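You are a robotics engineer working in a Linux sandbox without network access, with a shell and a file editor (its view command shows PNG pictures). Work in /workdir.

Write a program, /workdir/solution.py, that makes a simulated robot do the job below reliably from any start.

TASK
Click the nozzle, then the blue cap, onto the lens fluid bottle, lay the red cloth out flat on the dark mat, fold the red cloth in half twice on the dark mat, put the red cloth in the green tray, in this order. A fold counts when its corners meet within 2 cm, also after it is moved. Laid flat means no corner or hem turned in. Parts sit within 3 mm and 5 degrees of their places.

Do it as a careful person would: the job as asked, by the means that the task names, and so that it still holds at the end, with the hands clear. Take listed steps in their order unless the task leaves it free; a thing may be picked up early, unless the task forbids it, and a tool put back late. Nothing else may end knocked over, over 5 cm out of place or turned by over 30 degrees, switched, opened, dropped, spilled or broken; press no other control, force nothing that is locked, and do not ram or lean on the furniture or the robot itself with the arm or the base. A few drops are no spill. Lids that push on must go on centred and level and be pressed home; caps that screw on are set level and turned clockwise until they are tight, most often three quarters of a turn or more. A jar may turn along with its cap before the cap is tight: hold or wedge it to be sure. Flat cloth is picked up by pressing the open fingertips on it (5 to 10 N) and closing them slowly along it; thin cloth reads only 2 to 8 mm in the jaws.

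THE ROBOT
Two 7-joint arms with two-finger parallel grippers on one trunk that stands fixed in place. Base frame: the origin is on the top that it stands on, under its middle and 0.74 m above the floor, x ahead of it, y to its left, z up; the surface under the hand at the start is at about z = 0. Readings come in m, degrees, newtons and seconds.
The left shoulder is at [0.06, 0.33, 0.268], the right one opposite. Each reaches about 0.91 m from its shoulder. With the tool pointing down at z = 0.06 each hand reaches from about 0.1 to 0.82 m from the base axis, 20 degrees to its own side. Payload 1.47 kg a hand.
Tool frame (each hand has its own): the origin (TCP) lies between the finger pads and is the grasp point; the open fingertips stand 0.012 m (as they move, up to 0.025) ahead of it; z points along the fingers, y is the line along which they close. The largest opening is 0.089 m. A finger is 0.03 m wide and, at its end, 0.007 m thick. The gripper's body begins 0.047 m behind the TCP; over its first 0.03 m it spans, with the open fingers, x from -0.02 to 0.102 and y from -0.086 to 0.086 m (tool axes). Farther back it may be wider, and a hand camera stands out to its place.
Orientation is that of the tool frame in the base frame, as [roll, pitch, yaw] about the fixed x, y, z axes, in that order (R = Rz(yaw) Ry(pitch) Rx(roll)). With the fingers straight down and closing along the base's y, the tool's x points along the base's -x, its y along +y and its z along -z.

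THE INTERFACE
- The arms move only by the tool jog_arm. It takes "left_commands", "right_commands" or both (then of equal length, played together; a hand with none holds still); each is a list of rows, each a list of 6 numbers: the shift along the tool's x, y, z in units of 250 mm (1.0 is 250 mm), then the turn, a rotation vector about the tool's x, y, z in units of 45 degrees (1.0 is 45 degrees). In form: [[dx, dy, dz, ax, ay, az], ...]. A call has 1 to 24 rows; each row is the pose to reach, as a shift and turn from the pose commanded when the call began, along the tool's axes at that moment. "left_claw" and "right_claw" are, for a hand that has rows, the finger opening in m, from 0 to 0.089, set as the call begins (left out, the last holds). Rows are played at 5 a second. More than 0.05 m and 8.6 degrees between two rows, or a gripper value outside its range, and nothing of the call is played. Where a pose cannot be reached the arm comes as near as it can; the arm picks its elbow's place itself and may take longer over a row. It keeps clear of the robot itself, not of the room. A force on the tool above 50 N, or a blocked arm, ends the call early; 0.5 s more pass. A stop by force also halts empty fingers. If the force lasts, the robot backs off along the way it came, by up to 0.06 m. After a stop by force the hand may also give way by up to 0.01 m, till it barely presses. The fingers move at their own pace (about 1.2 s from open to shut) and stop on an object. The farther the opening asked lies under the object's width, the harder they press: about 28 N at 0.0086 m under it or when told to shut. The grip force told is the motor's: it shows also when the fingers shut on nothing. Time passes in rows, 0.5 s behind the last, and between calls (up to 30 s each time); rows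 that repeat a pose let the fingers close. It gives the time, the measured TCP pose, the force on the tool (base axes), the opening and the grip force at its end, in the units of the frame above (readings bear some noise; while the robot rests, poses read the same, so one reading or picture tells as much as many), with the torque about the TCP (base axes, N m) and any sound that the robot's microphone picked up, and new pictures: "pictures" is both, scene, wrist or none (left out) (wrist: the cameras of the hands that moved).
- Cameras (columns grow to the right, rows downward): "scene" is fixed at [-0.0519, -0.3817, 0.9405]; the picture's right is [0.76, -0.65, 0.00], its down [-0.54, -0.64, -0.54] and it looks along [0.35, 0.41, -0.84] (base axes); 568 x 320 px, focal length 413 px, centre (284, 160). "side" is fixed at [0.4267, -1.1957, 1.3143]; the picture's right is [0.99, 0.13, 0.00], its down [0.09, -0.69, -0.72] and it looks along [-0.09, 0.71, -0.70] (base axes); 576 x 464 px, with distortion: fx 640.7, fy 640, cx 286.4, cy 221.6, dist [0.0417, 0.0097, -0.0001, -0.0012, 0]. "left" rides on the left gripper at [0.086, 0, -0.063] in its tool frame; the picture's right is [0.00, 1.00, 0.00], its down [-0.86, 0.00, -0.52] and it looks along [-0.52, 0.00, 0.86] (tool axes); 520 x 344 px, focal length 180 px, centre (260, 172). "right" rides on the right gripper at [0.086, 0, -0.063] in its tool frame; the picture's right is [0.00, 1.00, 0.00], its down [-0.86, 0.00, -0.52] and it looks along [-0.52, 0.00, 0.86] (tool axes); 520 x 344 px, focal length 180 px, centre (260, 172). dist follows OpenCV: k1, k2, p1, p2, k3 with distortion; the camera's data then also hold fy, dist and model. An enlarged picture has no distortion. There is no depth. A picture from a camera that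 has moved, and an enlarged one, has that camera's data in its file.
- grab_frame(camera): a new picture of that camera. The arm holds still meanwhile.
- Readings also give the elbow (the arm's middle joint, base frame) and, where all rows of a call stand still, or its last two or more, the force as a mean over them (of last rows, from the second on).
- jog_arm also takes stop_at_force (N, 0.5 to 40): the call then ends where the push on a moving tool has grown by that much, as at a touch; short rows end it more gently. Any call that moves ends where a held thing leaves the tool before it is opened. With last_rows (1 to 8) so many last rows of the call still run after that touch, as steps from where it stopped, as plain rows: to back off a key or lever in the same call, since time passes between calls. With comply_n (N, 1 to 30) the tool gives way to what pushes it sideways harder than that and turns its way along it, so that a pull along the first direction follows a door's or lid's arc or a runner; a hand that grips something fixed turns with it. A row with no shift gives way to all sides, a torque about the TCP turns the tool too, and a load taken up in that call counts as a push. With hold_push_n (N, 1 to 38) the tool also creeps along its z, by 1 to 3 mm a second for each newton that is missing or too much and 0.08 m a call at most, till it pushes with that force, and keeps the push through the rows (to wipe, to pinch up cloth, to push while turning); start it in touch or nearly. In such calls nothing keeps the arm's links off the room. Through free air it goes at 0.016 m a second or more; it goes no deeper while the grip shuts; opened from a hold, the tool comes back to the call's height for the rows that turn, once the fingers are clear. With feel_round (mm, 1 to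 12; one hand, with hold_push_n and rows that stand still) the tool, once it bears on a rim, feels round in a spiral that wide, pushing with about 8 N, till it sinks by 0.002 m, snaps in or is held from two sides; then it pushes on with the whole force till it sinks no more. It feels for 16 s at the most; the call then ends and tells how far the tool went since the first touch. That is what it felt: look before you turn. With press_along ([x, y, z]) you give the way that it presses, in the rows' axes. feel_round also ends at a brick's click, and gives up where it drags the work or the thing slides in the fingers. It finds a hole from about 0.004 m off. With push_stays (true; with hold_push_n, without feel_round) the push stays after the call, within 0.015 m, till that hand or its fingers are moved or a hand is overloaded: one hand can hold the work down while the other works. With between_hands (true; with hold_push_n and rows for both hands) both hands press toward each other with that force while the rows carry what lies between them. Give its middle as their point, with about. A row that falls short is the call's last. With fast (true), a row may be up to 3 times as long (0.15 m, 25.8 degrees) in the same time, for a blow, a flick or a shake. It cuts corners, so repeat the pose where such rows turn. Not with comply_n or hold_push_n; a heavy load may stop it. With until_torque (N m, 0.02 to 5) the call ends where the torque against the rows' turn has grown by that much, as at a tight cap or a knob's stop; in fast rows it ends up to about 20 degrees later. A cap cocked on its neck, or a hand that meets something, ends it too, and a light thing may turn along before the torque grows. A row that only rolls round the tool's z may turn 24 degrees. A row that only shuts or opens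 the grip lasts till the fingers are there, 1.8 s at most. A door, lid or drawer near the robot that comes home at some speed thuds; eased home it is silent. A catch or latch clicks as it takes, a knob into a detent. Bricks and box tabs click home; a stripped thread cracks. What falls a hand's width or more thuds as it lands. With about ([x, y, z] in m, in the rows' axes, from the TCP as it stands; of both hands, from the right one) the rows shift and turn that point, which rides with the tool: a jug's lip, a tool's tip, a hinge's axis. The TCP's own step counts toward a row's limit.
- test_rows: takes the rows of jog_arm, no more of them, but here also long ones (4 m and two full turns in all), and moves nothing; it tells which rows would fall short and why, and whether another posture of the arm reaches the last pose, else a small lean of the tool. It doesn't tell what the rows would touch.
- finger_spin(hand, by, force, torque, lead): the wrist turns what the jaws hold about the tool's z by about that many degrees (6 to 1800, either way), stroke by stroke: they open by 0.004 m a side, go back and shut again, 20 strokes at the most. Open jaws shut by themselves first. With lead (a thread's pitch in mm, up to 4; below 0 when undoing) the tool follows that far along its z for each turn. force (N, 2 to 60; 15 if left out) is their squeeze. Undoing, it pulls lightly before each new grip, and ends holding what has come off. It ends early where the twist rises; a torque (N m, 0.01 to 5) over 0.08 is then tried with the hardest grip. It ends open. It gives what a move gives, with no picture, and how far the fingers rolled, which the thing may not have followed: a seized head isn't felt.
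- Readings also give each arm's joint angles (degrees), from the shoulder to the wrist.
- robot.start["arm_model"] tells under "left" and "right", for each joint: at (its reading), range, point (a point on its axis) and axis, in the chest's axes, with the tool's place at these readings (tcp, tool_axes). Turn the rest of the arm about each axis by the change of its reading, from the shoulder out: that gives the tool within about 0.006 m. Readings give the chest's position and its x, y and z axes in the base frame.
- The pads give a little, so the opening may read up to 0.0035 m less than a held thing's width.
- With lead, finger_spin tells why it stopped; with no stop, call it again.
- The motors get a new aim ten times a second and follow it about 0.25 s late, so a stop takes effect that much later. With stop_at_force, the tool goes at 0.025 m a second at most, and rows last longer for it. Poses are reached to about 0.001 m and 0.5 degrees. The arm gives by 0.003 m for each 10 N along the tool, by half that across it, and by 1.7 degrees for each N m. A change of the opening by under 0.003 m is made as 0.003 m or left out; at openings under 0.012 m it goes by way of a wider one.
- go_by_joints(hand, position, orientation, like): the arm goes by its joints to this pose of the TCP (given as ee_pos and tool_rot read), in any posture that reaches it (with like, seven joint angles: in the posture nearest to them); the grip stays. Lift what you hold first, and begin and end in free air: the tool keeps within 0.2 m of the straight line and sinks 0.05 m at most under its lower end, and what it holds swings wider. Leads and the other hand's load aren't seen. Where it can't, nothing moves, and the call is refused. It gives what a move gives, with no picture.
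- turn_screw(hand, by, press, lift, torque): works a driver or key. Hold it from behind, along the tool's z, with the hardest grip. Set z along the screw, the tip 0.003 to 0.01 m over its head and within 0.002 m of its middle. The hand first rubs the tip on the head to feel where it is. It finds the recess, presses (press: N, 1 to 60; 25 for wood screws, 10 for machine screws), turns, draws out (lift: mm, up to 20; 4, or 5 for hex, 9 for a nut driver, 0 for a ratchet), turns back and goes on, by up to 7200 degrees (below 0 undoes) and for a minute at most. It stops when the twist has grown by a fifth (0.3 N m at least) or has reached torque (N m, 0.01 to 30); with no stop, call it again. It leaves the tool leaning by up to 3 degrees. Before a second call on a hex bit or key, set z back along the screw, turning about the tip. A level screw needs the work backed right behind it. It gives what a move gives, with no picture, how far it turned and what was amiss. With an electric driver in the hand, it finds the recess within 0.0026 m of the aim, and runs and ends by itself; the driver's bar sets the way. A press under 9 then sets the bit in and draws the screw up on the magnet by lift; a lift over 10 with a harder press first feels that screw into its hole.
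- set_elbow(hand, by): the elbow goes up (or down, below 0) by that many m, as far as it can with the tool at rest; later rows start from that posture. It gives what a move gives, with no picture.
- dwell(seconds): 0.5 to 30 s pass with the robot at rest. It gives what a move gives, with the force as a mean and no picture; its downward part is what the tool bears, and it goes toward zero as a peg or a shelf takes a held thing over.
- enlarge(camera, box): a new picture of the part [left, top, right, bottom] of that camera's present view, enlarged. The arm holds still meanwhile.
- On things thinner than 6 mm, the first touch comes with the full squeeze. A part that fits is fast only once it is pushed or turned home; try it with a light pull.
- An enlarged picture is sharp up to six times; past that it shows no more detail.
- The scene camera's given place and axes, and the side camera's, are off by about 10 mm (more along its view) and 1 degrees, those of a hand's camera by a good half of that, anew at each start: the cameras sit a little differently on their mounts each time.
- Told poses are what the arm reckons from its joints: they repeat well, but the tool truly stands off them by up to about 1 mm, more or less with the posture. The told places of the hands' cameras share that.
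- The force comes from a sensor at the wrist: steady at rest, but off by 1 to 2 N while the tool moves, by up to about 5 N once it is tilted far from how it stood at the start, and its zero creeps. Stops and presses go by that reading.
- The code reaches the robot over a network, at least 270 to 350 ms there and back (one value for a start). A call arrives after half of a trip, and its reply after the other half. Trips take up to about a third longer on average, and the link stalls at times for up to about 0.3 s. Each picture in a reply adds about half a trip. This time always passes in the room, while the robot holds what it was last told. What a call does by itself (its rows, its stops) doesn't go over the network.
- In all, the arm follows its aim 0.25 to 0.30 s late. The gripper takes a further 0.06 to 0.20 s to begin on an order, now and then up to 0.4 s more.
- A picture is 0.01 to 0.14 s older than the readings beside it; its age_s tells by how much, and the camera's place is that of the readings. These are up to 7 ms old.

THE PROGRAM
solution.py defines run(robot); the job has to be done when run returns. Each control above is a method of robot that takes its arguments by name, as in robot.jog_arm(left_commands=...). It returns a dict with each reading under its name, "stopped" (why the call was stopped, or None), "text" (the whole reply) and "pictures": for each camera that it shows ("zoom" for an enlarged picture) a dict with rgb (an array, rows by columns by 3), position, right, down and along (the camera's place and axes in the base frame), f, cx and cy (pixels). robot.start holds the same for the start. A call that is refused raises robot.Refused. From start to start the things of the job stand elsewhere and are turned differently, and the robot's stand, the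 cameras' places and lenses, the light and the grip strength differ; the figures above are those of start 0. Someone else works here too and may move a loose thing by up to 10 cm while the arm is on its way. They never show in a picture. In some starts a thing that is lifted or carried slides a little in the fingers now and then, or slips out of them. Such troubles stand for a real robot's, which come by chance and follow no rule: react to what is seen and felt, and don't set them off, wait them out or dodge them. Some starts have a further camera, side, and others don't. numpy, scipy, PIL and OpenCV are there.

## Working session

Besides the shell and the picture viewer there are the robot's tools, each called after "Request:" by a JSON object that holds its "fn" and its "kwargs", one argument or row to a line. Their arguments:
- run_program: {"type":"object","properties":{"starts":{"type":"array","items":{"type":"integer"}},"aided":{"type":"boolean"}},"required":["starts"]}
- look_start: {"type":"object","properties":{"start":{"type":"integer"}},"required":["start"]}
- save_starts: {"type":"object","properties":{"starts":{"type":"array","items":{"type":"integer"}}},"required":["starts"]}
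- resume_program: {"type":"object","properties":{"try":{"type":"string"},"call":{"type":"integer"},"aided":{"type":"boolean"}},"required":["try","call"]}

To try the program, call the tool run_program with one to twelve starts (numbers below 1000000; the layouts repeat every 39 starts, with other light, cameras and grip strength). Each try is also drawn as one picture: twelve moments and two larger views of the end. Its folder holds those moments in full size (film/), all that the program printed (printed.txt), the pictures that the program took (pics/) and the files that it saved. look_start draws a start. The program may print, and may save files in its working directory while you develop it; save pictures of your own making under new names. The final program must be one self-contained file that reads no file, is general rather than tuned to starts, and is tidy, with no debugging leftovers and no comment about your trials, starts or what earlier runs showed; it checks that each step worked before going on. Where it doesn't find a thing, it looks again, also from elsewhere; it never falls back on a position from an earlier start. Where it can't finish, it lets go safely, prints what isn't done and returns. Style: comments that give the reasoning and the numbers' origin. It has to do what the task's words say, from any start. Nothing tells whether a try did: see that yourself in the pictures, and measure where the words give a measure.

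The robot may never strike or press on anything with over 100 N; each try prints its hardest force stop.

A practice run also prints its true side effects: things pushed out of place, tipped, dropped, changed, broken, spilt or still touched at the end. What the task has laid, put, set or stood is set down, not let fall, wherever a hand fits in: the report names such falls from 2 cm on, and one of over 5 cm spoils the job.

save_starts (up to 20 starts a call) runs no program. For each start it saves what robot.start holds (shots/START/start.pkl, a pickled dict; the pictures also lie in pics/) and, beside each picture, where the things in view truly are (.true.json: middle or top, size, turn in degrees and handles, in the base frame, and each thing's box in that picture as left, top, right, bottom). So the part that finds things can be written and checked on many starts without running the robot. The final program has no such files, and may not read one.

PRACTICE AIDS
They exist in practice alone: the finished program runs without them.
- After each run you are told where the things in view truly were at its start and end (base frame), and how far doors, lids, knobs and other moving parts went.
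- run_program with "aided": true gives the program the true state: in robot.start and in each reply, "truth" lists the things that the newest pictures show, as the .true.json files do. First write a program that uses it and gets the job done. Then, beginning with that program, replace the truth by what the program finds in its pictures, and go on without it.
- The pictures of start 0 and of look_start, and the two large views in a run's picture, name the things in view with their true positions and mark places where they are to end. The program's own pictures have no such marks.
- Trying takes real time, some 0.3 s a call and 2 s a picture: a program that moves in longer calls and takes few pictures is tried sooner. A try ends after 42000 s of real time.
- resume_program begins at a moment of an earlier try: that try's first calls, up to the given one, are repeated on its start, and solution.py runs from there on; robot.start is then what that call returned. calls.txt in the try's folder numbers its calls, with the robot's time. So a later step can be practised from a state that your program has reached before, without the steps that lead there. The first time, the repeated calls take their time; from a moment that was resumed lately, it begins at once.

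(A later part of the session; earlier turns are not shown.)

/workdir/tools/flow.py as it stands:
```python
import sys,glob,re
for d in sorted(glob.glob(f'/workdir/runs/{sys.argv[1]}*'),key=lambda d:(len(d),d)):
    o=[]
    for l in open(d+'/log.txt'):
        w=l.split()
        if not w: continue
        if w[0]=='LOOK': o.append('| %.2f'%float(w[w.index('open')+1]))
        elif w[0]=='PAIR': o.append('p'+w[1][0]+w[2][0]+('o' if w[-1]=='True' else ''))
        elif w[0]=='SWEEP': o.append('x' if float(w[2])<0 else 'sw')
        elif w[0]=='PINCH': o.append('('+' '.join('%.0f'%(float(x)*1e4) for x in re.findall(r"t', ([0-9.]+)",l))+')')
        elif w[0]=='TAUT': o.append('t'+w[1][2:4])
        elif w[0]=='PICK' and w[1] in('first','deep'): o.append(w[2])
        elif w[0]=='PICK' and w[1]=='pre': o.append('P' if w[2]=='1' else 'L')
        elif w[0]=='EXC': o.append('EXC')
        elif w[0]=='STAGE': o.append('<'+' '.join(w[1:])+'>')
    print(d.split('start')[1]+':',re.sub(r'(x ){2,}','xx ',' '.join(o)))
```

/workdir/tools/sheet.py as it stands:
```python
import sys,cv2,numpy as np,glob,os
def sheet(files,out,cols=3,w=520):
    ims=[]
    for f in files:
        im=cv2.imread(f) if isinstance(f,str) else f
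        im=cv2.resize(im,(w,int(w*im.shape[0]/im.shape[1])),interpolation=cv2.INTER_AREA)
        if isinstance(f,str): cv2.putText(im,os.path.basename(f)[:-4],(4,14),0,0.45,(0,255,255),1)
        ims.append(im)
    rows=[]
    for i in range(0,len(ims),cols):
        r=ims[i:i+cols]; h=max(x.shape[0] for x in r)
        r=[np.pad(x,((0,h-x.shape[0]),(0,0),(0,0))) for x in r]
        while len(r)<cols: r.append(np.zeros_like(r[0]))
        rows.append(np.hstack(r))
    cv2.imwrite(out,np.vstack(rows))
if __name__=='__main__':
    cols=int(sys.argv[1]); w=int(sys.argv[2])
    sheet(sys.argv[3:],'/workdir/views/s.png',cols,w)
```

Request:
{"fn": "run_program", "kwargs": {
  "starts": [2,3,4,6,7,11,12,14,18,19,21,22],
  "aided": true
}}

```text
start 2: the program ran to its end; ended at 727 s after 336 calls; force stops 0; side effects: none; picture: runs/045_start2/film.png
truly, at the start (base frame, m): lens fluid bottle middle [0.338, -0.168, 0.037], turned -85.0 degrees; white dropper nozzle middle [0.229, -0.148, 0.014], turned 170.0 degrees; blue dropper cap middle [0.201, -0.196, 0.01], turned -138.0 degrees; red cloth middle [0.278, -0.351, 0.017], its own corners [[0.198, -0.278, 0.005], [0.236, -0.343, 0.001], [0.272, -0.481, 0.001], [0.382, -0.324, 0.003]], 29% lying open; dark mat top [0.405, 0.13, 0.0], turned 90.0 degrees; cloth tray top [0.564, -0.263, 0.004], turned -82.0 degrees; green tray middle [0.564, -0.263, 0.011], turned -82.0 degrees; pegged wooden platter middle [0.305, -0.67, 0.019], turned -90.0 degrees; window handle middle [0.779, -0.594, 0.537], turned to 0.0 degrees (shut 0.0, open 90.0)
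truly, at the end (base frame, m): lens fluid bottle middle [0.338, -0.168, 0.037], turned -85.0 degrees; white dropper nozzle middle [0.229, -0.148, 0.014], turned 170.0 degrees; blue dropper cap middle [0.201, -0.196, 0.01], turned -138.0 degrees; red cloth middle [0.37, 0.131, 0.004], its own corners [[0.267, -0.044, 0.001], [0.513, 0.055, 0.003], [0.448, 0.277, 0.021], [0.27, 0.196, 0.003]], 81% lying open; dark mat top [0.405, 0.13, 0.0], turned 90.0 degrees; cloth tray top [0.564, -0.263, 0.004], turned -82.0 degrees; folded green t-shirt middle [0.305, 0.501, 0.03], turned -89.0 degrees; folded orange t-shirt middle [0.311, 0.506, 0.01], turned -91.0 degrees; green tray middle [0.564, -0.263, 0.011], turned -82.0 degrees; small yellow t-shirt middle [0.589, 0.52, 0.035], its own corners (two of the hem, then the upper outer ends) [[0.491, 0.498, 0.002], [0.581, 0.484, 0.001], [0.66, 0.449, 0.001], [0.554, 0.618, 0.001]], the middle of its top edge [0.686, 0.559, 0.008], 23% lying open
truly, parts that move: window handle turns from 0 (shut) to 90 (open) degrees: 0 at the start, 0 to 0 on the way, 0 at the end
EXC

start 3: the program ran to its end; ended at 460 s after 251 calls; force stops 0; side effects: none; picture: runs/045_start3/film.png
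truly, at the start (base frame, m): lens fluid bottle middle [0.364, -0.093, 0.037], turned 169.0 degrees; white dropper nozzle middle [0.146, -0.059, 0.014], turned 163.0 degrees; blue dropper cap middle [0.216, -0.139, 0.01], turned -54.0 degrees; red cloth middle [0.258, -0.297, 0.015], its own corners [[0.187, -0.221, 0.002], [0.149, -0.289, 0.017], [0.249, -0.437, 0.001], [0.346, -0.272, 0.001]], 31% lying open; dark mat top [0.405, 0.18, 0.0], turned 90.0 degrees; cloth tray top [0.601, -0.198, 0.004], turned -91.0 degrees; green tray middle [0.601, -0.198, 0.011], turned -91.0 degrees; pegged wooden platter middle [0.305, -0.62, 0.019], turned -90.0 degrees
truly, at the end (base frame, m): lens fluid bottle middle [0.364, -0.093, 0.037], turned 169.0 degrees; white dropper nozzle middle [0.146, -0.059, 0.014], turned 163.0 degrees; blue dropper cap middle [0.216, -0.139, 0.01], turned -54.0 degrees; red cloth middle [0.612, -0.194, 0.008], its own corners [[0.529, -0.141, 0.008], [0.525, -0.153, 0.005], [0.525, -0.144, 0.007], [0.542, -0.138, 0.008]], 26% lying open; dark mat top [0.405, 0.18, 0.0], turned 90.0 degrees; cloth tray top [0.601, -0.198, 0.004], turned -91.0 degrees; folded green t-shirt middle [0.305, 0.551, 0.03], turned -89.0 degrees; folded orange t-shirt middle [0.311, 0.557, 0.01], turned -91.0 degrees; green tray middle [0.601, -0.198, 0.011], turned -91.0 degrees; small yellow t-shirt middle [0.588, 0.57, 0.035], its own corners (two of the hem, then the upper outer ends) [[0.491, 0.549, 0.002], [0.581, 0.535, 0.001], [0.66, 0.5, 0.001], [0.554, 0.668, 0.001]], the middle of its top edge [0.686, 0.609, 0.008], 23% lying open
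flat7 P30 T23

start 4: the program ran to its end; ended at 627 s after 338 calls; force stops 0; side effects: none; picture: runs/045_start4/film.png
truly, at the start (base frame, m): lens fluid bottle middle [0.334, -0.086, 0.037], turned -135.0 degrees; white dropper nozzle middle [0.213, -0.155, 0.014], turned 49.0 degrees; blue dropper cap middle [0.15, -0.017, 0.01], turned 162.0 degrees; red cloth middle [0.255, -0.299, 0.017], its own corners [[0.171, -0.231, 0.006], [0.192, -0.301, 0.001], [0.268, -0.43, 0.001], [0.379, -0.32, 0.003]], 28% lying open; dark mat top [0.405, 0.18, 0.0], turned 90.0 degrees; cloth tray top [0.546, -0.214, 0.004], turned -85.0 degrees; green tray middle [0.546, -0.214, 0.011], turned -85.0 degrees; pegged wooden platter middle [0.305, -0.62, 0.019], turned -90.0 degrees; nylon glide ring middle [0.12, -0.545, 0.006], turned 90.0 degrees
truly, at the end (base frame, m): lens fluid bottle middle [0.334, -0.086, 0.037], turned -135.0 degrees; white dropper nozzle middle [0.213, -0.155, 0.014], turned 49.0 degrees; blue dropper cap middle [0.15, -0.017, 0.01], turned 162.0 degrees; red cloth middle [0.561, -0.21, 0.008], its own corners [[0.463, -0.19, 0.007], [0.468, -0.183, 0.005], [0.504, -0.119, 0.013], [0.519, -0.116, 0.017]], 31% lying open; dark mat top [0.405, 0.18, 0.0], turned 90.0 degrees; cloth tray top [0.547, -0.218, 0.004], turned -85.0 degrees; folded green t-shirt middle [0.305, 0.551, 0.03], turned -89.0 degrees; folded orange t-shirt middle [0.311, 0.556, 0.01], turned -91.0 degrees; green tray middle [0.547, -0.218, 0.011], turned -85.0 degrees; small yellow t-shirt middle [0.589, 0.57, 0.035], its own corners (two of the hem, then the upper outer ends) [[0.491, 0.548, 0.002], [0.581, 0.534, 0.001], [0.66, 0.499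, 0.001], [0.554, 0.668, 0.001]], the middle of its top edge [0.686, 0.609, 0.008], 23% lying open
flat12 P87 T93

start 6: the program ran to its end; ended at 643 s after 351 calls; force stops 0; side effects: none; picture: runs/045_start6/film.png
truly, at the start (base frame, m): lens fluid bottle middle [0.087, -0.083, 0.037], turned -135.0 degrees; white dropper nozzle middle [0.427, -0.238, 0.014], turned -159.0 degrees; blue dropper cap middle [0.332, -0.188, 0.01], turned -167.0 degrees; red cloth middle [0.278, -0.404, 0.015], its own corners [[0.204, -0.356, 0.004], [0.234, -0.415, 0.001], [0.267, -0.542, 0.002], [0.395, -0.456, 0.001]], 29% lying open; dark mat top [0.405, 0.08, 0.0], turned 90.0 degrees; cloth tray top [0.594, -0.203, 0.004], turned -88.0 degrees; green tray middle [0.594, -0.203, 0.011], turned -88.0 degrees
truly, at the end (base frame, m): lens fluid bottle middle [0.087, -0.083, 0.037], turned -135.0 degrees; white dropper nozzle middle [0.427, -0.238, 0.014], turned -159.0 degrees; blue dropper cap middle [0.332, -0.188, 0.01], turned -167.0 degrees; red cloth middle [0.612, -0.202, 0.007], its own corners [[0.534, -0.137, 0.007], [0.535, -0.144, 0.005], [0.536, -0.138, 0.009], [0.538, -0.137, 0.008]], 26% lying open; dark mat top [0.405, 0.08, 0.0], turned 90.0 degrees; cloth tray top [0.594, -0.203, 0.004], turned -88.0 degrees; folded green t-shirt middle [0.305, 0.451, 0.03], turned -89.0 degrees; folded orange t-shirt middle [0.311, 0.457, 0.01], turned -91.0 degrees; green tray middle [0.594, -0.203, 0.011], turned -88.0 degrees; small yellow t-shirt middle [0.588, 0.47, 0.035], its own corners (two of the hem, then the upper outer ends) [[0.491, 0.449, 0.002], [0.581, 0.435, 0.001], [0.66, 0.4, 0.001], [0.554, 0.568, 0.001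]], the middle of its top edge [0.686, 0.509, 0.008], 23% lying open
flat12 P17 T8

start 7: the program ran to its end; ended at 627 s after 325 calls; force stops 0; side effects: none; picture: runs/045_start7/film.png
truly, at the start (base frame, m): lens fluid bottle middle [0.282, -0.086, 0.037], turned -90.0 degrees; white dropper nozzle middle [0.219, -0.109, 0.014], turned 65.0 degrees; blue dropper cap middle [0.157, -0.174, 0.01], turned -83.0 degrees; red cloth middle [0.253, -0.299, 0.016], its own corners [[0.167, -0.235, 0.01], [0.219, -0.281, 0.001], [0.233, -0.427, 0.001], [0.378, -0.292, 0.001]], 31% lying open; dark mat top [0.355, 0.18, 0.0], turned 90.0 degrees; cloth tray top [0.527, -0.219, 0.004], turned -115.0 degrees; pegged wooden platter middle [0.255, -0.62, 0.019], turned -90.0 degrees; green tray middle [0.527, -0.219, 0.011], turned -115.0 degrees
truly, at the end (base frame, m): lens fluid bottle middle [0.282, -0.086, 0.037], turned -90.0 degrees; white dropper nozzle middle [0.219, -0.109, 0.014], turned 65.0 degrees; blue dropper cap middle [0.157, -0.174, 0.01], turned -83.0 degrees; red cloth middle [0.542, -0.212, 0.008], its own corners [[0.459, -0.167, 0.005], [0.457, -0.16, 0.006], [0.457, -0.159, 0.007], [0.459, -0.168, 0.012]], 25% lying open; dark mat top [0.355, 0.18, 0.0], turned 90.0 degrees; cloth tray top [0.527, -0.219, 0.004], turned -115.0 degrees; folded green t-shirt middle [0.255, 0.551, 0.03], turned -89.0 degrees; folded orange t-shirt middle [0.261, 0.557, 0.01], turned -91.0 degrees; green tray middle [0.527, -0.219, 0.011], turned -115.0 degrees; small yellow t-shirt middle [0.538, 0.57, 0.035], its own corners (two of the hem, then the upper outer ends) [[0.441, 0.549, 0.002], [0.531, 0.535, 0.001], [0.61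, 0.499, 0.001], [0.504, 0.668, 0.001]], the middle of its top edge [0.636, 0.609, 0.008], 23% lying open
flat10 P14 T10

start 11: the program ran to its end; ended at 512 s after 269 calls; force stops 0; side effects: none; picture: runs/045_start11/film.png
truly, at the start (base frame, m): lens fluid bottle middle [0.405, -0.056, 0.037], turned -34.0 degrees; white dropper nozzle middle [0.264, -0.058, 0.014], turned -104.0 degrees; blue dropper cap middle [0.316, -0.09, 0.01], turned 132.0 degrees; red cloth middle [0.303, -0.249, 0.016], its own corners [[0.217, -0.185, 0.01], [0.269, -0.231, 0.001], [0.283, -0.377, 0.001], [0.428, -0.242, 0.001]], 31% lying open; dark mat top [0.405, 0.23, 0.0], turned 90.0 degrees; cloth tray top [0.576, -0.104, 0.004], turned -89.0 degrees; green tray middle [0.576, -0.104, 0.011], turned -89.0 degrees; pegged wooden platter middle [0.305, -0.57, 0.019], turned -90.0 degrees
truly, at the end (base frame, m): lens fluid bottle middle [0.405, -0.056, 0.037], turned -34.0 degrees; white dropper nozzle middle [0.264, -0.058, 0.014], turned -104.0 degrees; blue dropper cap middle [0.316, -0.09, 0.01], turned 132.0 degrees; red cloth middle [0.594, -0.092, 0.009], its own corners [[0.55, 0.001, 0.005], [0.56, 0.0, 0.01], [0.498, -0.056, 0.005], [0.505, -0.056, 0.005]], 30% lying open; dark mat top [0.405, 0.23, 0.0], turned 90.0 degrees; cloth tray top [0.576, -0.104, 0.004], turned -90.0 degrees; folded green t-shirt middle [0.305, 0.601, 0.03], turned -89.0 degrees; folded orange t-shirt middle [0.311, 0.607, 0.01], turned -91.0 degrees; green tray middle [0.576, -0.104, 0.011], turned -90.0 degrees; small yellow t-shirt middle [0.588, 0.62, 0.035], its own corners (two of the hem, then the upper outer ends) [[0.491, 0.599, 0.002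], [0.581, 0.585, 0.001], [0.66, 0.55, 0.001], [0.554, 0.718, 0.001]], the middle of its top edge [0.686, 0.659, 0.008], 23% lying open
flat8 P84 T84

start 12: the program ran to its end; ended at 408 s after 235 calls; force stops 1, the hardest at 50 N; side effects: none; picture: runs/045_start12/film.png
truly, at the start (base frame, m): lens fluid bottle middle [0.277, -0.048, 0.037], turned 26.0 degrees; white dropper nozzle middle [0.088, -0.145, 0.014], turned -46.0 degrees; blue dropper cap middle [0.262, -0.133, 0.01], turned 2.0 degrees; red cloth middle [0.252, -0.249, 0.016], its own corners [[0.167, -0.185, 0.011], [0.219, -0.231, 0.001], [0.233, -0.377, 0.001], [0.367, -0.237, 0.001]], 30% lying open; dark mat top [0.355, 0.23, 0.0], turned 90.0 degrees; cloth tray top [0.472, -0.157, 0.004], turned -85.0 degrees; green tray middle [0.472, -0.157, 0.011], turned -85.0 degrees
truly, at the end (base frame, m): lens fluid bottle middle [0.277, -0.048, 0.037], turned 26.0 degrees; white dropper nozzle middle [0.088, -0.145, 0.014], turned -46.0 degrees; blue dropper cap middle [0.262, -0.133, 0.01], turned 2.0 degrees; red cloth middle [0.478, -0.16, 0.009], its own corners [[0.384, -0.136, 0.007], [0.381, -0.139, 0.006], [0.423, -0.07, 0.005], [0.432, -0.067, 0.007]], 30% lying open; dark mat top [0.355, 0.23, 0.0], turned 90.0 degrees; cloth tray top [0.475, -0.166, 0.004], turned -85.0 degrees; folded green t-shirt middle [0.255, 0.601, 0.03], turned -89.0 degrees; folded orange t-shirt middle [0.261, 0.607, 0.01], turned -91.0 degrees; green tray middle [0.475, -0.166, 0.011], turned -85.0 degrees; small yellow t-shirt middle [0.538, 0.62, 0.035], its own corners (two of the hem, then the upper outer ends) [[0.441, 0.599, 0.002], [0.531, 0.585, 0.001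], [0.61, 0.549, 0.001], [0.504, 0.718, 0.001]], the middle of its top edge [0.636, 0.659, 0.008], 23% lying open
flat5 P92 T88

start 14: the program ran to its end; ended at 543 s after 287 calls; force stops 0; side effects: none; picture: runs/045_start14/film.png
truly, at the start (base frame, m): lens fluid bottle middle [0.359, -0.193, 0.037], turned 107.0 degrees; white dropper nozzle middle [0.349, -0.125, 0.014], turned 120.0 degrees; blue dropper cap middle [0.094, -0.091, 0.01], turned 68.0 degrees; red cloth middle [0.303, -0.299, 0.016], its own corners [[0.217, -0.235, 0.01], [0.269, -0.281, 0.001], [0.283, -0.427, 0.001], [0.428, -0.292, 0.001]], 31% lying open; dark mat top [0.405, 0.18, 0.0], turned 90.0 degrees; cloth tray top [0.564, -0.127, 0.004], turned -91.0 degrees; green tray middle [0.564, -0.127, 0.011], turned -91.0 degrees
truly, at the end (base frame, m): lens fluid bottle middle [0.359, -0.193, 0.037], turned 107.0 degrees; white dropper nozzle middle [0.349, -0.125, 0.014], turned 120.0 degrees; blue dropper cap middle [0.094, -0.091, 0.01], turned 68.0 degrees; red cloth middle [0.572, -0.113, 0.007], its own corners [[0.485, -0.06, 0.005], [0.489, -0.063, 0.009], [0.488, -0.064, 0.005], [0.49, -0.057, 0.005]], 27% lying open; dark mat top [0.405, 0.18, 0.0], turned 90.0 degrees; cloth tray top [0.564, -0.127, 0.004], turned -91.0 degrees; folded green t-shirt middle [0.305, 0.551, 0.03], turned -89.0 degrees; folded orange t-shirt middle [0.311, 0.557, 0.01], turned -91.0 degrees; green tray middle [0.564, -0.127, 0.011], turned -91.0 degrees; small yellow t-shirt middle [0.588, 0.57, 0.035], its own corners (two of the hem, then the upper outer ends) [[0.491, 0.549, 0.002], [0.581, 0.535, 0.001], [0.66, 0.5, 0.001], [0.554, 0.668, 0.001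]], the middle of its top edge [0.686, 0.609, 0.008], 23% lying open
flat9 P10 T7

start 18: the program ran to its end; ended at 825 s after 418 calls; force stops 0; side effects: none; picture: runs/045_start18/film.png
truly, at the start (base frame, m): lens fluid bottle middle [0.341, -0.112, 0.037], turned -85.0 degrees; white dropper nozzle middle [0.18, -0.125, 0.014], turned 11.0 degrees; blue dropper cap middle [0.226, -0.144, 0.01], turned 95.0 degrees; red cloth middle [0.303, -0.299, 0.016], its own corners [[0.217, -0.235, 0.01], [0.269, -0.281, 0.001], [0.283, -0.427, 0.001], [0.428, -0.292, 0.001]], 31% lying open; dark mat top [0.405, 0.18, 0.0], turned 90.0 degrees; cloth tray top [0.546, -0.173, 0.004], turned -80.0 degrees; green tray middle [0.546, -0.173, 0.011], turned -80.0 degrees; pegged wooden platter middle [0.305, -0.62, 0.019], turned -90.0 degrees; nylon glide ring middle [0.12, -0.545, 0.006], turned 90.0 degrees
truly, at the end (base frame, m): lens fluid bottle middle [0.341, -0.112, 0.037], turned -85.0 degrees; white dropper nozzle middle [0.18, -0.125, 0.014], turned 11.0 degrees; blue dropper cap middle [0.226, -0.144, 0.01], turned 95.0 degrees; red cloth middle [0.56, -0.158, 0.01], its own corners [[0.51, -0.071, 0.012], [0.527, -0.068, 0.014], [0.461, -0.128, 0.005], [0.481, -0.118, 0.005]], 29% lying open; dark mat top [0.405, 0.18, 0.0], turned 90.0 degrees; cloth tray top [0.546, -0.173, 0.004], turned -80.0 degrees; folded green t-shirt middle [0.305, 0.551, 0.03], turned -89.0 degrees; folded orange t-shirt middle [0.311, 0.556, 0.01], turned -91.0 degrees; green tray middle [0.546, -0.173, 0.011], turned -80.0 degrees; small yellow t-shirt middle [0.589, 0.57, 0.035], its own corners (two of the hem, then the upper outer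 ends) [[0.491, 0.548, 0.002], [0.581, 0.534, 0.001], [0.66, 0.499, 0.001], [0.554, 0.668, 0.001]], the middle of its top edge [0.686, 0.609, 0.008], 23% lying open
flat16 P82 T90

start 19: the program ran to its end; ended at 552 s after 292 calls; force stops 0; side effects: none; picture: runs/045_start19/film.png
truly, at the start (base frame, m): lens fluid bottle middle [0.21, -0.084, 0.037], turned 160.0 degrees; white dropper nozzle middle [0.317, -0.089, 0.014], turned 106.0 degrees; blue dropper cap middle [0.065, -0.077, 0.01], turned 168.0 degrees; red cloth middle [0.282, -0.295, 0.016], its own corners [[0.199, -0.232, 0.001], [0.243, -0.3, 0.003], [0.268, -0.424, 0.001], [0.416, -0.324, 0.001]], 31% lying open; dark mat top [0.405, 0.18, 0.0], turned 90.0 degrees; cloth tray top [0.569, -0.175, 0.004], turned -67.0 degrees; pegged wooden platter middle [0.305, -0.62, 0.019], turned -90.0 degrees; window handle middle [0.779, -0.543, 0.537], turned to 0.0 degrees (shut 0.0, open 90.0); green tray middle [0.569, -0.175, 0.011], turned -67.0 degrees
truly, at the end (base frame, m): lens fluid bottle middle [0.21, -0.084, 0.037], turned 160.0 degrees; white dropper nozzle middle [0.317, -0.089, 0.014], turned 106.0 degrees; blue dropper cap middle [0.065, -0.077, 0.01], turned 168.0 degrees; red cloth middle [0.594, -0.179, 0.008], its own corners [[0.539, -0.089, 0.005], [0.502, -0.149, 0.01], [0.494, -0.153, 0.005], [0.546, -0.085, 0.005]], 30% lying open; dark mat top [0.405, 0.18, 0.0], turned 90.0 degrees; cloth tray top [0.572, -0.186, 0.004], turned -68.0 degrees; folded green t-shirt middle [0.305, 0.551, 0.03], turned -89.0 degrees; folded orange t-shirt middle [0.311, 0.557, 0.01], turned -91.0 degrees; green tray middle [0.572, -0.186, 0.011],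 turned -68.0 degrees; small yellow t-shirt middle [0.588, 0.57, 0.035], its own corners (two of the hem, then the upper outer ends) [[0.491, 0.549, 0.002], [0.581, 0.535, 0.001], [0.66, 0.5, 0.001], [0.554, 0.668, 0.001]], the middle of its top edge [0.686, 0.609, 0.008], 23% lying open
truly, parts that move: window handle turns from 0 (shut) to 90 (open) degrees: 0 at the start, 0 to 0 on the way, 0 at the end
flat9 P83 T86

start 21: the program ran to its end; ended at 392 s after 214 calls; force stops 0; side effects: none; picture: runs/045_start21/film.png
truly, at the start (base frame, m): lens fluid bottle middle [0.028, -0.099, 0.037], turned -138.0 degrees; white dropper nozzle middle [0.317, -0.109, 0.014], turned -106.0 degrees; blue dropper cap middle [0.2, -0.09, 0.01], turned 28.0 degrees; red cloth middle [0.266, -0.307, 0.017], its own corners [[0.186, -0.239, 0.006], [0.224, -0.316, 0.001], [0.254, -0.434, 0.001], [0.366, -0.292, 0.001]], 30% lying open; dark mat top [0.405, 0.18, 0.0], turned 90.0 degrees; cloth tray top [0.546, -0.159, 0.004], turned -110.0 degrees; pegged wooden platter middle [0.305, -0.62, 0.019], turned -90.0 degrees; green tray middle [0.546, -0.159, 0.011], turned -110.0 degrees; nylon glide ring middle [0.12, -0.545, 0.006], turned 90.0 degrees
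truly, at the end (base frame, m): lens fluid bottle middle [0.028, -0.099, 0.037], turned -138.0 degrees; white dropper nozzle middle [0.317, -0.109, 0.014], turned -106.0 degrees; blue dropper cap middle [0.2, -0.09, 0.01], turned 28.0 degrees; red cloth middle [0.548, -0.149, 0.007], its own corners [[0.459, -0.112, 0.007], [0.462, -0.113, 0.013], [0.455, -0.116, 0.005], [0.459, -0.106, 0.007]], 26% lying open; dark mat top [0.405, 0.18, 0.0], turned 90.0 degrees; cloth tray top [0.546, -0.159, 0.004], turned -110.0 degrees; folded green t-shirt middle [0.305, 0.551, 0.03], turned -89.0 degrees; folded orange t-shirt middle [0.311, 0.556, 0.01], turned -91.0 degrees; green tray middle [0.546, -0.159, 0.011], turned -110.0 degrees; small yellow t-shirt middle [0.589, 0.57, 0.035], its own corners (two of the hem, then the upper outer ends) [[0.491, 0.548, 0.002], [0.581, 0.534, 0.001], [0.66, 0.499, 0.001], [0.554, 0.668, 0.001]], the middle of its top edge [0.686, 0.609, 0.008], 23% lying open
flat5 P17 T11

start 22: the program ran to its end; ended at 562 s after 301 calls; force stops 0; side effects: none; picture: runs/045_start22/film.png
truly, at the start (base frame, m): lens fluid bottle middle [0.323, -0.135, 0.037], turned 177.0 degrees; white dropper nozzle middle [0.348, -0.072, 0.014], turned -137.0 degrees; blue dropper cap middle [0.226, -0.105, 0.01], turned 157.0 degrees; red cloth middle [0.261, -0.256, 0.019], its own corners [[0.176, -0.188, 0.001], [0.228, -0.244, 0.001], [0.259, -0.371, 0.001], [0.386, -0.28, 0.001]], 28% lying open; dark mat top [0.405, 0.23, 0.0], turned 90.0 degrees; cloth tray top [0.514, -0.052, 0.004], turned -93.0 degrees; green tray middle [0.514, -0.052, 0.011], turned -93.0 degrees
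truly, at the end (base frame, m): lens fluid bottle middle [0.323, -0.135, 0.037], turned 177.0 degrees; white dropper nozzle middle [0.348, -0.072, 0.014], turned -137.0 degrees; blue dropper cap middle [0.226, -0.105, 0.01], turned 157.0 degrees; red cloth middle [0.503, -0.04, 0.008], its own corners [[0.413, -0.012, 0.006], [0.415, -0.009, 0.006], [0.413, 0.011, 0.005], [0.417, 0.012, 0.007]], 27% lying open; dark mat top [0.405, 0.23, 0.0], turned 90.0 degrees; cloth tray top [0.514, -0.052, 0.004], turned -93.0 degrees; folded green t-shirt middle [0.305, 0.601, 0.03], turned -89.0 degrees; folded orange t-shirt middle [0.311, 0.607, 0.01], turned -91.0 degrees; green tray middle [0.514, -0.052, 0.011], turned -93.0 degrees; small yellow t-shirt middle [0.588, 0.62, 0.035], its own corners (two of the hem, then the upper outer ends) [[0.491, 0.599, 0.002], [0.581, 0.585, 0.001], [0.66, 0.55, 0.001], [0.554, 0.718, 0.001]], the middle of its top edge [0.686, 0.659, 0.008], 23% lying open
flat8 P30 nocarry P30 T24
```

```bash
cd /workdir && for s in 3 4 6 7 11 12 14 18 19 21 22; do echo "== $s $(cat runs/045_start$s/printed.txt | tail -1)"; awk '/^FOLD2/{f=1} f' runs/045_start$s/log.txt | grep "^OFF\|^PICK\|^PINCH\|^RAISE\|^FOLD2" | grep -v "OFF c[0-3]\|OFF hung\|OFF laid" | sed 's/ 2 e / /; s/ top.*spread/ sp/; s/ z \[.*\]//; s/array//g' | cut -c1-130 | awk '/OFF step/{n++; if(n==3) next} {print}'; done
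```

```text
== 3 flat7 P30 T23
FOLD2 room 0.010 lean [([-6., -5.]), ([2., 1.])] ridge 36 width 0.147
OFF before [146, 148, -147, -148] u [-75, -74, -73, -71]
PICK p2 (9, 1)
RAISE 0 [('left', 0.0027)]
OFF step [141, 143, -145, -145] u [-56, -54, -56, -54] sp 288
OFF step [137, 139, -139, -140] u [-62, -60, -62, -59] sp 279
PINCH [('left', 0.0027, 28.1), ('right', 0.0019, 28.5)]
OFF z50 [127, 129, -128, -130] u [-67, -65, -69, -66] sp 259
OFF tent [105, 106, -110, -110] u [-73, -71, -71, -68] sp 216
PICK stand True
OFF released [-129, -115, -134, -131] u [-72, -78, -66, -53] sp 30
PICK grasp ('free', 0.018)
PINCH [('right', 0.0019, 27.5)]
== 4 flat12 P87 T93
FOLD2 room 0.007 lean [([-6., -5.]), ([2., 1.])] ridge 38 width 0.147
OFF before [151, 143, -147, -145] u [-72, -72, -69, -66]
PICK p2 (16, 1)
RAISE 0 [('left', 0.0055)]
OFF step [147, 139, -141, -139] u [-56, -59, -56, -54] sp 288
OFF step [145, 135, -136, -135] u [-59, -62, -61, -60] sp 281
PINCH [('left', 0.0025, 27.8), ('right', 0.0021, 28.2)]
OFF z50 [138, 128, -123, -124] u [-57, -61, -71, -68] sp 262
OFF tent [119, 106, -104, -105] u [-60, -65, -69, -65] sp 224
PICK stand True
OFF released [-160, -121, -127, -167] u [-15, -64, -69, 8] sp 87
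PICK grasp ('free', 0.018)
PINCH [('right', 0.0015, 27.5)]
== 6 flat12 P17 T8
FOLD2 room 0.005 lean [([-3., -2.]), ([1., 1.])] ridge 38 width 0.148
OFF before [147, 146, -148, -146] u [-76, -74, -72, -70]
PICK p2 (9, 1)
RAISE 0 [('left', 0.0028)]
OFF step [144, 143, -144, -142] u [-56, -54, -58, -56] sp 288
OFF step [140, 138, -139, -138] u [-60, -59, -62, -61] sp 278
PINCH [('left', 0.0024, 27.8), ('right', 0.004, 28.1)]
OFF z50 [132, 129, -128, -127] u [-62, -61, -70, -68] sp 260
OFF tent [103, 101, -105, -105] u [-72, -71, -74, -71] sp 208
PICK stand True
OFF released [-131, -115, -131, -131] u [-73, -77, -72, -71] sp 17
PICK grasp ('pin', 0.012)
PINCH [('right', 0.0036, 19.4)]
== 7 flat10 P14 T10
FOLD2 room 0.010 lean [([-14., -14.]), ([4., 4.])] ridge 44 width 0.149
OFF before [148, 149, -141, -148] u [-74, -72, -76, -74]
PICK p2 (16, 1)
RAISE 0 [('left', 0.0023)]
OFF step [144, 143, -134, -141] u [-57, -53, -61, -61] sp 286
OFF step [139, 138, -132, -139] u [-62, -59, -64, -62] sp 278
PINCH [('left', 0.0023, 27.3), ('right', 0.0029, 27.9)]
OFF z50 [133, 134, -112, -122] u [-58, -53, -75, -73] sp 257
OFF tent [105, 106, -87, -97] u [-72, -66, -80, -80] sp 204
PICK stand True
OFF released [-127, -118, -118, -130] u [-74, -73, -75, -75] sp 14
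PICK grasp ('free', 0.018)
PINCH [('right', 0.0021, 27.4)]
== 11 flat8 P84 T84
FOLD2 room 0.011 lean [([-6., -5.]), ([2., 1.])] ridge 36 width 0.147
OFF before [146, 147, -147, -141] u [-70, -66, -77, -71]
PICK p2 (16, 1)
RAISE 0 [('left', 0.0029)]
OFF step [141, 141, -142, -135] u [-55, -51, -62, -58] sp 283
OFF step [138, 137, -140, -133] u [-58, -54, -65, -61] sp 278
PINCH [('left', 0.0029, 28.4), ('right', 0.0019, 28.0)]
OFF z50 [128, 129, -132, -126] u [-58, -54, -66, -60] sp 261
OFF tent [115, 112, -112, -107] u [-58, -56, -67, -60] sp 227
PICK stand True
OFF released [-162, -111, -127, -160] u [-12, -71, -75, -2] sp 84
PICK grasp ('pin', 0.012)
PINCH [('right', 0.0019, 27.5)]
== 12 flat5 P92 T88
FOLD2 room 0.016 lean [([-17., -17.]), ([4., 4.])] ridge 44 width 0.146
OFF before [148, 146, -146, -141] u [-75, -76, -81, -73]
PICK p2 (16, 1)
RAISE 0 [('left', 0.0023)]
OFF step [149, 145, -141, -136] u [-56, -58, -66, -61] sp 290
OFF step [143, 140, -135, -131] u [-61, -62, -72, -66] sp 279
PINCH [('left', 0.0023, 25.4), ('right', 0.0021, 28.0)]
OFF z50 [141, 133, -127, -126] u [-52, -59, -75, -68] sp 269
OFF tent [124, 113, -107, -104] u [-55, -64, -76, -70] sp 232
PICK stand True
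OFF released [-169, -119, -130, -171] u [-9, -73, -69, 3] sp 92
PICK grasp ('pin', 0.012)
PINCH [('right', 0.0021, 27.9)]
== 14 flat9 P10 T7
FOLD2 room 0.009 lean [([-6., -5.]), ([2., 1.])] ridge 37 width 0.147
OFF before [147, 150, -146, -149] u [-74, -73, -74, -72]
PICK p2 (9, 1)
RAISE 0 [('left', 0.0024)]
OFF step [145, 147, -141, -145] u [-56, -51, -56, -56] sp 292
OFF step [140, 142, -136, -141] u [-60, -57, -60, -60] sp 283
PINCH [('left', 0.0024, 28.1), ('right', 0.004, 27.9)]
OFF z50 [131, 132, -128, -132] u [-64, -61, -65, -65] sp 264
OFF tent [102, 104, -103, -107] u [-74, -71, -71, -72] sp 211
PICK stand True
OFF released [-132, -123, -129, -133] u [-65, -70, -69, -71] sp 10
PICK grasp ('free', 0.018)
PINCH [('right', 0.0019, 28.0)]
== 18 flat16 P82 T90
FOLD2 room 0.007 lean [([-6., -5.]), ([2., 1.])] ridge 37 width 0.149
OFF before [145, 149, -142, -146] u [-71, -75, -70, -65]
PICK p2 (16, 1)
RAISE 0 [('left', 0.0048)]
OFF step [142, 145, -137, -143] u [-53, -55, -55, -50] sp 288
OFF step [136, 138, -134, -139] u [-59, -61, -58, -54] sp 277
PINCH [('left', 0.0024, 28.1), ('right', 0.0019, 24.4)]
OFF z50 [131, 132, -122, -128] u [-59, -61, -67, -63] sp 260
OFF tent [110, 111, -106, -112] u [-62, -64, -63, -58] sp 223
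PICK stand True
OFF released [-149, -121, -130, -152] u [9, -68, -52, 3] sp 82
PICK grasp ('pin', 0.012)
PINCH [('right', 0.0019, 27.8)]
== 19 flat9 P83 T86
FOLD2 room 0.008 lean [([-6., -5.]), ([2., 1.])] ridge 36 width 0.147
OFF before [145, 148, -147, -151] u [-72, -73, -75, -68]
PICK p2 (16, 1)
RAISE 0 [('left', 0.0029)]
OFF step [142, 144, -142, -146] u [-55, -54, -58, -51] sp 290
OFF step [138, 139, -139, -142] u [-61, -61, -62, -55] sp 282
PINCH [('left', 0.0029, 27.8), ('right', 0.0019, 27.8)]
OFF z50 [132, 132, -128, -133] u [-61, -62, -69, -62] sp 265
OFF tent [111, 112, -107, -115] u [-65, -66, -67, -59] sp 228
PICK stand True
OFF released [-149, -124, -126, -168] u [6, -73, -66, -10] sp 83
PICK grasp ('pin', 0.012)
PINCH [('right', 0.0019, 27.6)]
== 21 flat5 P17 T11
FOLD2 room 0.008 lean [([-6., -5.]), ([2., 1.])] ridge 37 width 0.146
OFF before [145, 147, -140, -143] u [-70, -74, -68, -69]
PICK p2 (16, 0)
RAISE 0 [('left', 0.0028)]
OFF step [139, 140, -136, -138] u [-55, -57, -51, -52] sp 279
OFF step [137, 138, -133, -137] u [-57, -60, -53, -54] sp 275
PINCH [('left', 0.0028, 27.7), ('right', 0.0036, 27.8)]
OFF z50 [129, 129, -125, -128] u [-60, -63, -58, -59] sp 257
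OFF tent [102, 101, -98, -101] u [-69, -72, -66, -68] sp 203
PICK stand False
OFF released [-143, -129, -138, -141] u [-66, -76, -67, -70] sp 17
PICK grasp ('pin', 0.018)
PINCH [('right', 0.0028, 28.6)]
== 22 flat8 P30 nocarry P30 T24
FOLD2 room 0.011 lean [([-10.,  -7.]), ([2., 2.])] ridge 37 width 0.145
OFF before [147, 142, -148, -142] u [-76, -77, -77, -76]
PICK p2 (9, 0)
RAISE 0 [('left', 0.002)]
OFF step [145, 139, -144, -140] u [-57, -57, -58, -60] sp 289
OFF step [141, 136, -138, -134] u [-58, -60, -64, -66] sp 280
PINCH [('left', 0.002, 27.6), ('right', 0.0033, 28.3)]
OFF z50 [128, 118, -129, -124] u [-67, -71, -74, -74] sp 257
OFF tent [104, 93, -103, -99] u [-78, -82, -74, -75] sp 207
PICK stand True
OFF released [-131, -109, -131, -132] u [-73, -53, -71, -70] sp 30
PICK grasp ('pin', 0.012)
PINCH [('right', 0.0, 22.8)]
PICK grasp ('pin', 0.013)
PINCH [('right', 0.002, 3.7)]
```

```bash
cd /workdir && ls runs/045_start11/p_* | head -20; python3 tools/sheet.py 5 380 $(for s in 14 6 21 11 19 18; do ls runs/045_start$s/p_00[1-5]*; done)
```

```text
runs/045_start11/p_001_step30.jpg
runs/045_start11/p_002_step18.jpg
runs/045_start11/p_003_step6.jpg
runs/045_start11/p_004_z50.jpg
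runs/045_start11/p_005_tent.jpg
runs/045_start11/p_006_laid.jpg
runs/045_start11/p_007_open.jpg
runs/045_start11/p_008_g0.jpg
runs/045_start11/p_009_g1.jpg
runs/045_start11/p_010_g2.jpg
runs/045_start11/p_011_c1.jpg
runs/045_start11/p_012_c2.jpg
```

View /workdir/views/s.png

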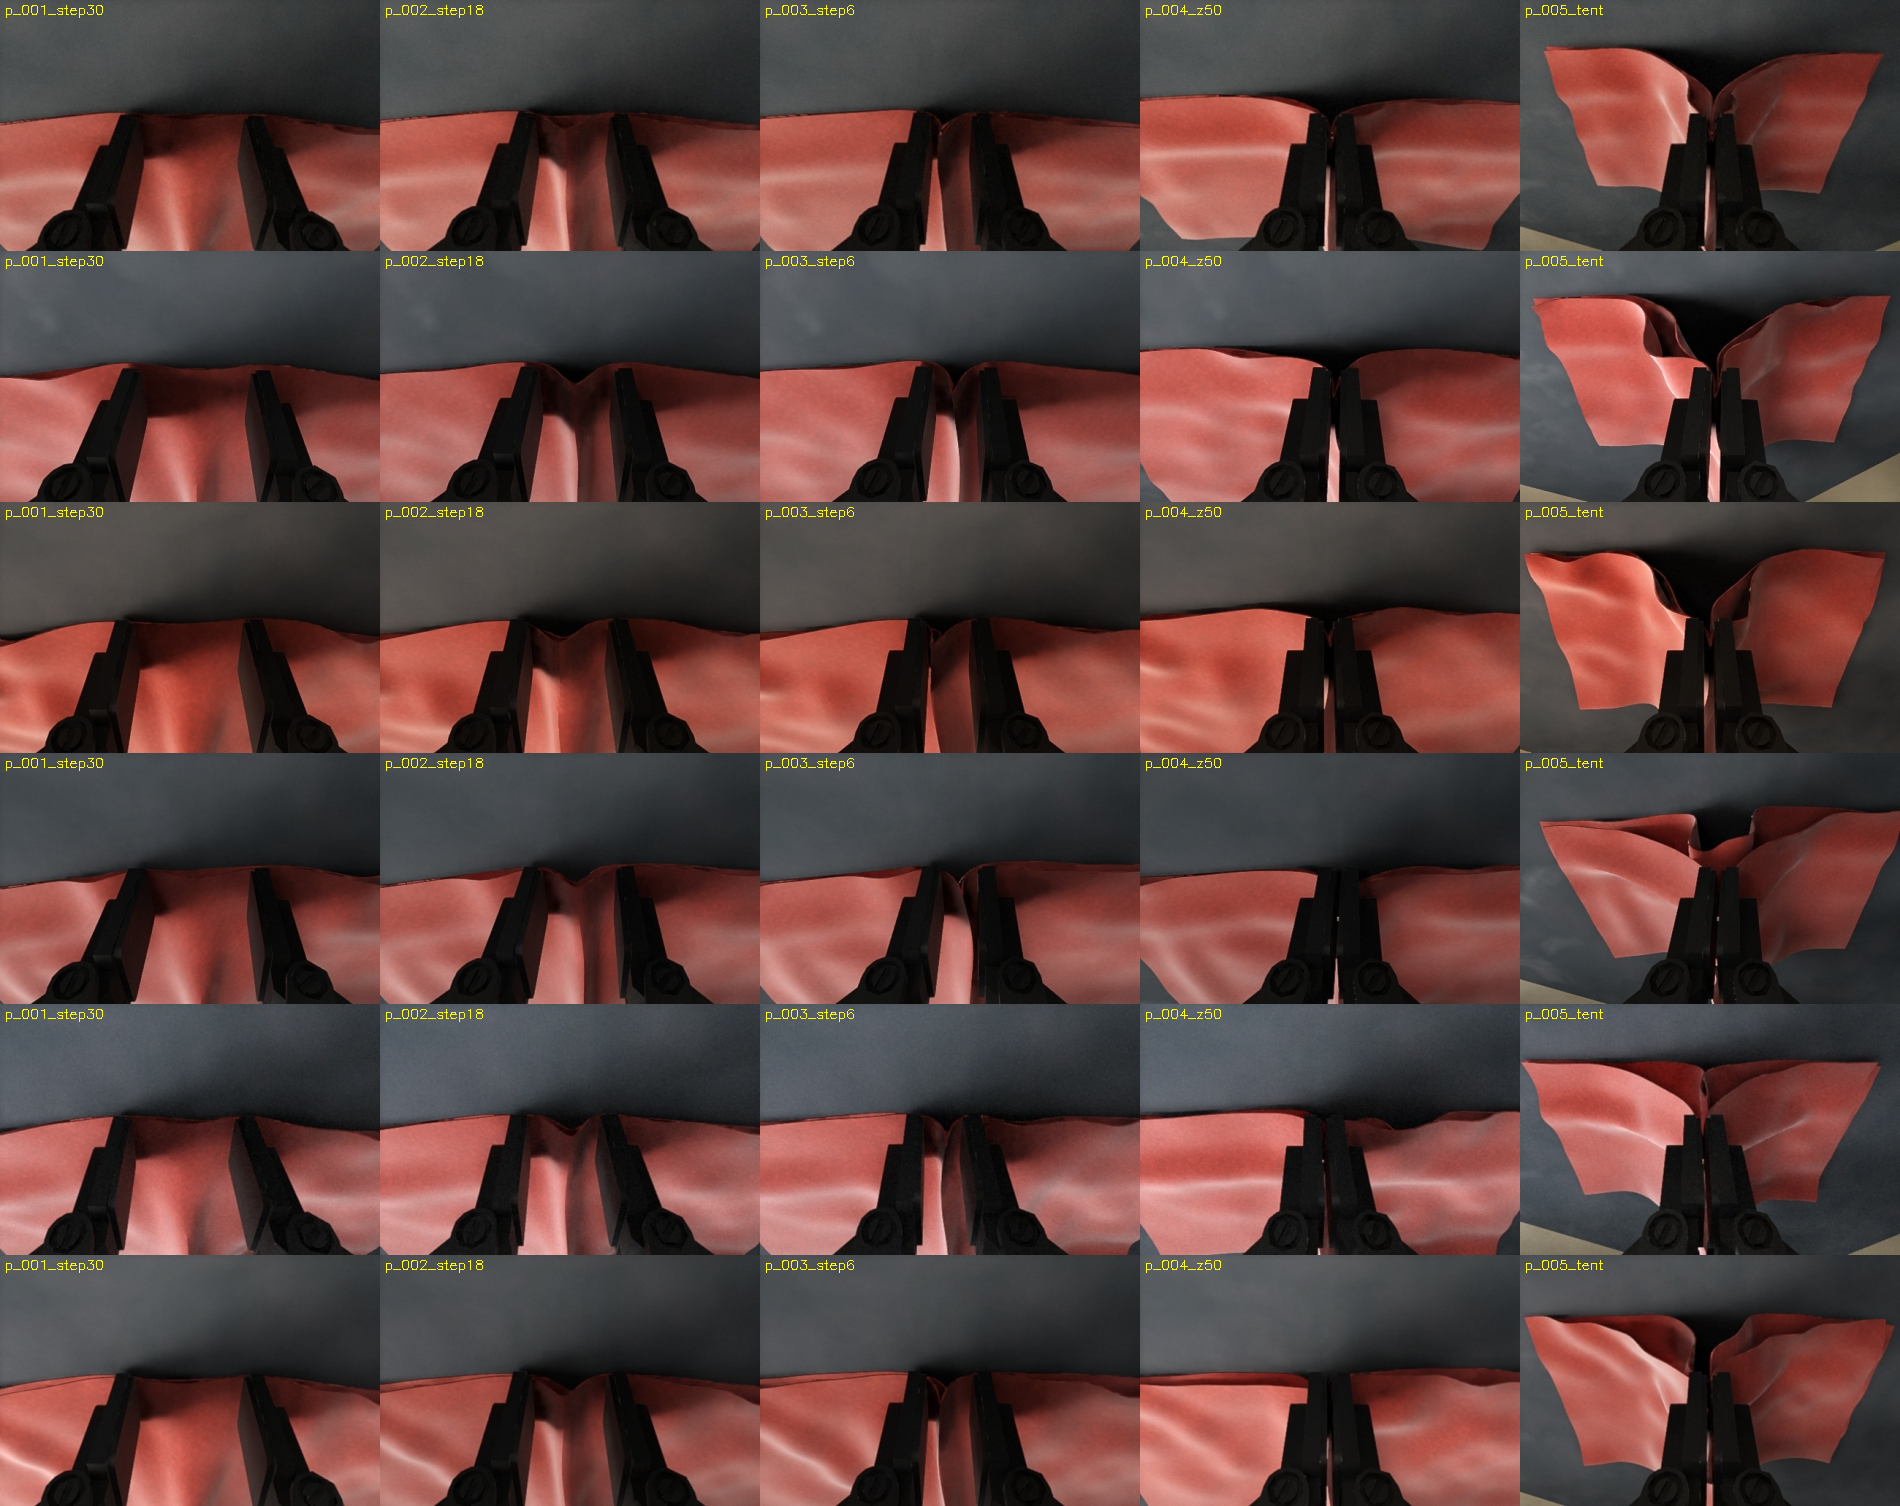

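```bash
cd /workdir && python3 tools/flow.py 045 2>&1 | cut -c1-420; grep -h "^TEST" runs/045*/log.txt | cut -c1-150 | sed 's/[0-9.]\+/N/g' | sort | uniq -c; grep -c "Trying" runs/045*/printed.txt; grep -h "N (the readings\|out of reach\|blocked" runs/045*/log.txt | cut -c1-330 | head
```

```text
2: | 0.29 p3h (21 15) t16 | 0.54 pN0 (21 44) t28 | 0.40 p10 (36 21) t25 | 0.59 p01 (32 21) t18 | 0.70 p01 (32 21) t17 | 0.72 pN1 (21 21) t22 | 0.87 p10 (25 21) t26 | 0.86 x sw | 0.88 sw | 0.88 x sw | 0.89 x sw | 0.90 sw | 0.94 p01 (21 21) t27 | 0.94 sw | 0.93 p1N (21 21) t20 | 0.84 p0N (21 21) t24 EXC
3: | 0.31 p3h (23 19) t13 | 0.58 p21 (19 34) t25 | 0.72 p01 (19 19) t26 | 0.93 sw | 0.97 sw | 0.98 sw | 0.99 <flat 7> (19 19) | 0.52 <fold1> (27 19) | 0.26 <packet spread 30> (19) | 0.26 <tray spread 23>
4: | 0.28 p3h p3h (29 21) t15 | 0.42 p30 (21 21) t27 | 0.84 xx sw | 0.86 xx sw | 0.90 sw | 0.91 sw | 0.93 p32 (21 21) t24 | 0.93 x sw | 0.92 x sw | 0.94 sw | 0.94 sw | 0.94 <flat 12> (21 21) | 0.51 <fold1> (25 21) | 0.29 <packet spread 87> (15) | 0.31 <tray spread 93>
6: | 0.29 p3h (28 0) (28) t14 | 0.42 pN2 (40 20) t30 | 0.46 p32 (20 20) t25 | 0.93 sw | 0.93 sw | 0.93 sw | 0.93 p30o (20 20) t27 | 0.83 xx p21 (20 20) t28 | 0.94 sw | 0.97 sw | 0.99 sw | 0.99 <flat 12> (20 20) | 0.51 <fold1> (24 40) | 0.26 <packet spread 17> (36) | 0.26 <tray spread 8>
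7: | 0.31 p3h (29 21) t20 | 0.47 pN2 (36 21) t32 | 0.45 p23 (21 23) t21 | 0.75 p30 (21 21) t24 | 0.87 p12 (21 21) t26 | 0.91 sw | 0.92 p12 (21 21) t27 | 0.97 sw | 0.96 sw | 1.00 <flat 10> (21 21) | 0.51 <fold1> (23 29) | 0.26 <packet spread 14> (21) | 0.25 <tray spread 10>
11: | 0.31 p3h (61 19) t19 | 0.53 p32 (19 19) t26 | 0.95 sw | 0.95 sw | 0.96 sw | 0.96 sw | 0.94 sw | 0.95 <flat 8> (19 19) | 0.51 <fold1> (29 19) | 0.28 <packet spread 84> (19) | 0.30 <tray spread 84>
12: | 0.30 p3h (0 21) (21) t14 | 0.69 p01 (0 21) (21) t26 | 0.91 x sw | 0.96 sw | 0.97 <flat 5> (21 21) | 0.50 <fold1> (23 21) | 0.29 <packet spread 92> (21) | 0.30 <tray spread 88>
14: | 0.31 p3h (32 19) t16 | 0.54 p32 (19 19) t26 | 0.90 sw | 0.90 xx sw | 0.91 sw | 0.91 p12 (19 19) t27 | 0.96 sw | 0.96 sw | 1.00 <flat 9> (19 19) | 0.51 <fold1> (24 40) | 0.26 <packet spread 10> (19) | 0.27 <tray spread 7>
18: | 0.31 p3h (36 19) t20 | 0.55 p32 (19 19) t26 | 0.90 x sw | 0.91 sw | 0.90 sw | 0.90 sw | 0.90 sw | 0.91 p01 (19 19) t27 | 0.94 sw | 0.95 xx p12o (19 19) t23 | 0.60 p03 (19 19) t20 | 0.66 p10 (19 19) t26 | 0.95 sw | 0.95 sw | 0.97 sw | 0.97 <flat 16> (19 19) | 0.52 <fold1> (24 19) | 0.26 <packet spread 82> (19) | 0.29 <tray spread 90>
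19: | 0.31 p3h (43 19) t17 | 0.40 p31 (24 19) t33 | 0.50 p12 (19 0) (19) t27 | 0.84 xx sw | 0.94 sw | 0.94 sw | 0.95 sw | 0.96 sw | 0.97 <flat 9> (19 19) | 0.51 <fold1> (29 19) | 0.29 <packet spread 83> (19) | 0.30 <tray spread 86>
21: | 0.30 p3h (16 24) t12 | 0.60 pN0 (20 16) t20 | 0.91 xx sw | 0.92 x sw | 0.96 <flat 5> (20 20) | 0.50 <fold1> (28 36) | 0.27 <packet spread 17> (28) | 0.26 <tray spread 11>
22: | 0.28 p3h (29 20) t16 | 0.46 p02 (99 20) t29 | 0.40 p23 (20 24) t21 | 0.75 p01 (20 20) t27 | 0.95 sw | 0.97 sw | 0.98 sw | 0.98 <flat 8> (20 20) | 0.51 <fold1> (20 33) | 0.26 <packet spread 30> (0) | 0.26 <packet spread 30> (20) | 0.27 <tray spread 24>
     49 TEST every row is in reach
runs/045_start11/printed.txt:0
runs/045_start12/printed.txt:0
runs/045_start14/printed.txt:0
runs/045_start18/printed.txt:0
runs/045_start19/printed.txt:0
runs/045_start2/printed.txt:0
runs/045_start21/printed.txt:0
runs/045_start22/printed.txt:0
runs/045_start3/printed.txt:0
runs/045_start4/printed.txt:0
runs/045_start6/printed.txt:0
runs/045_start7/printed.txt:0
  #37 jog_arm t73.0 real169 {'hold_push_n': 9} | l n2 [0.3286, -0.2394, 0.0344] F[0.3, -0.2, 0.2] w0.0595 g0.1 J[65, 44, 0, 86, 0, 50, 142] stops so far: 1, the hardest at 50 N / stopped in row 2 (left hand): the force on the tool passed its limit at 50 N (the readings are from after the stop); the commanded pose is now the meas
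  #23 jog_arm t49.0 real49 {'stop_at_force': 15} | l n6 [0.1867, -0.1681, 0.1963] F[-0.2, 0.1, -0.5] w0.0887 g0.0 J[70, -2, 6, 134, -5, 26, 44] left hand out of reach, approached as far as the arm can: row 4 (row 4: the arm would meet the other arm; short by 0.016 m and 4.0 degrees)
```

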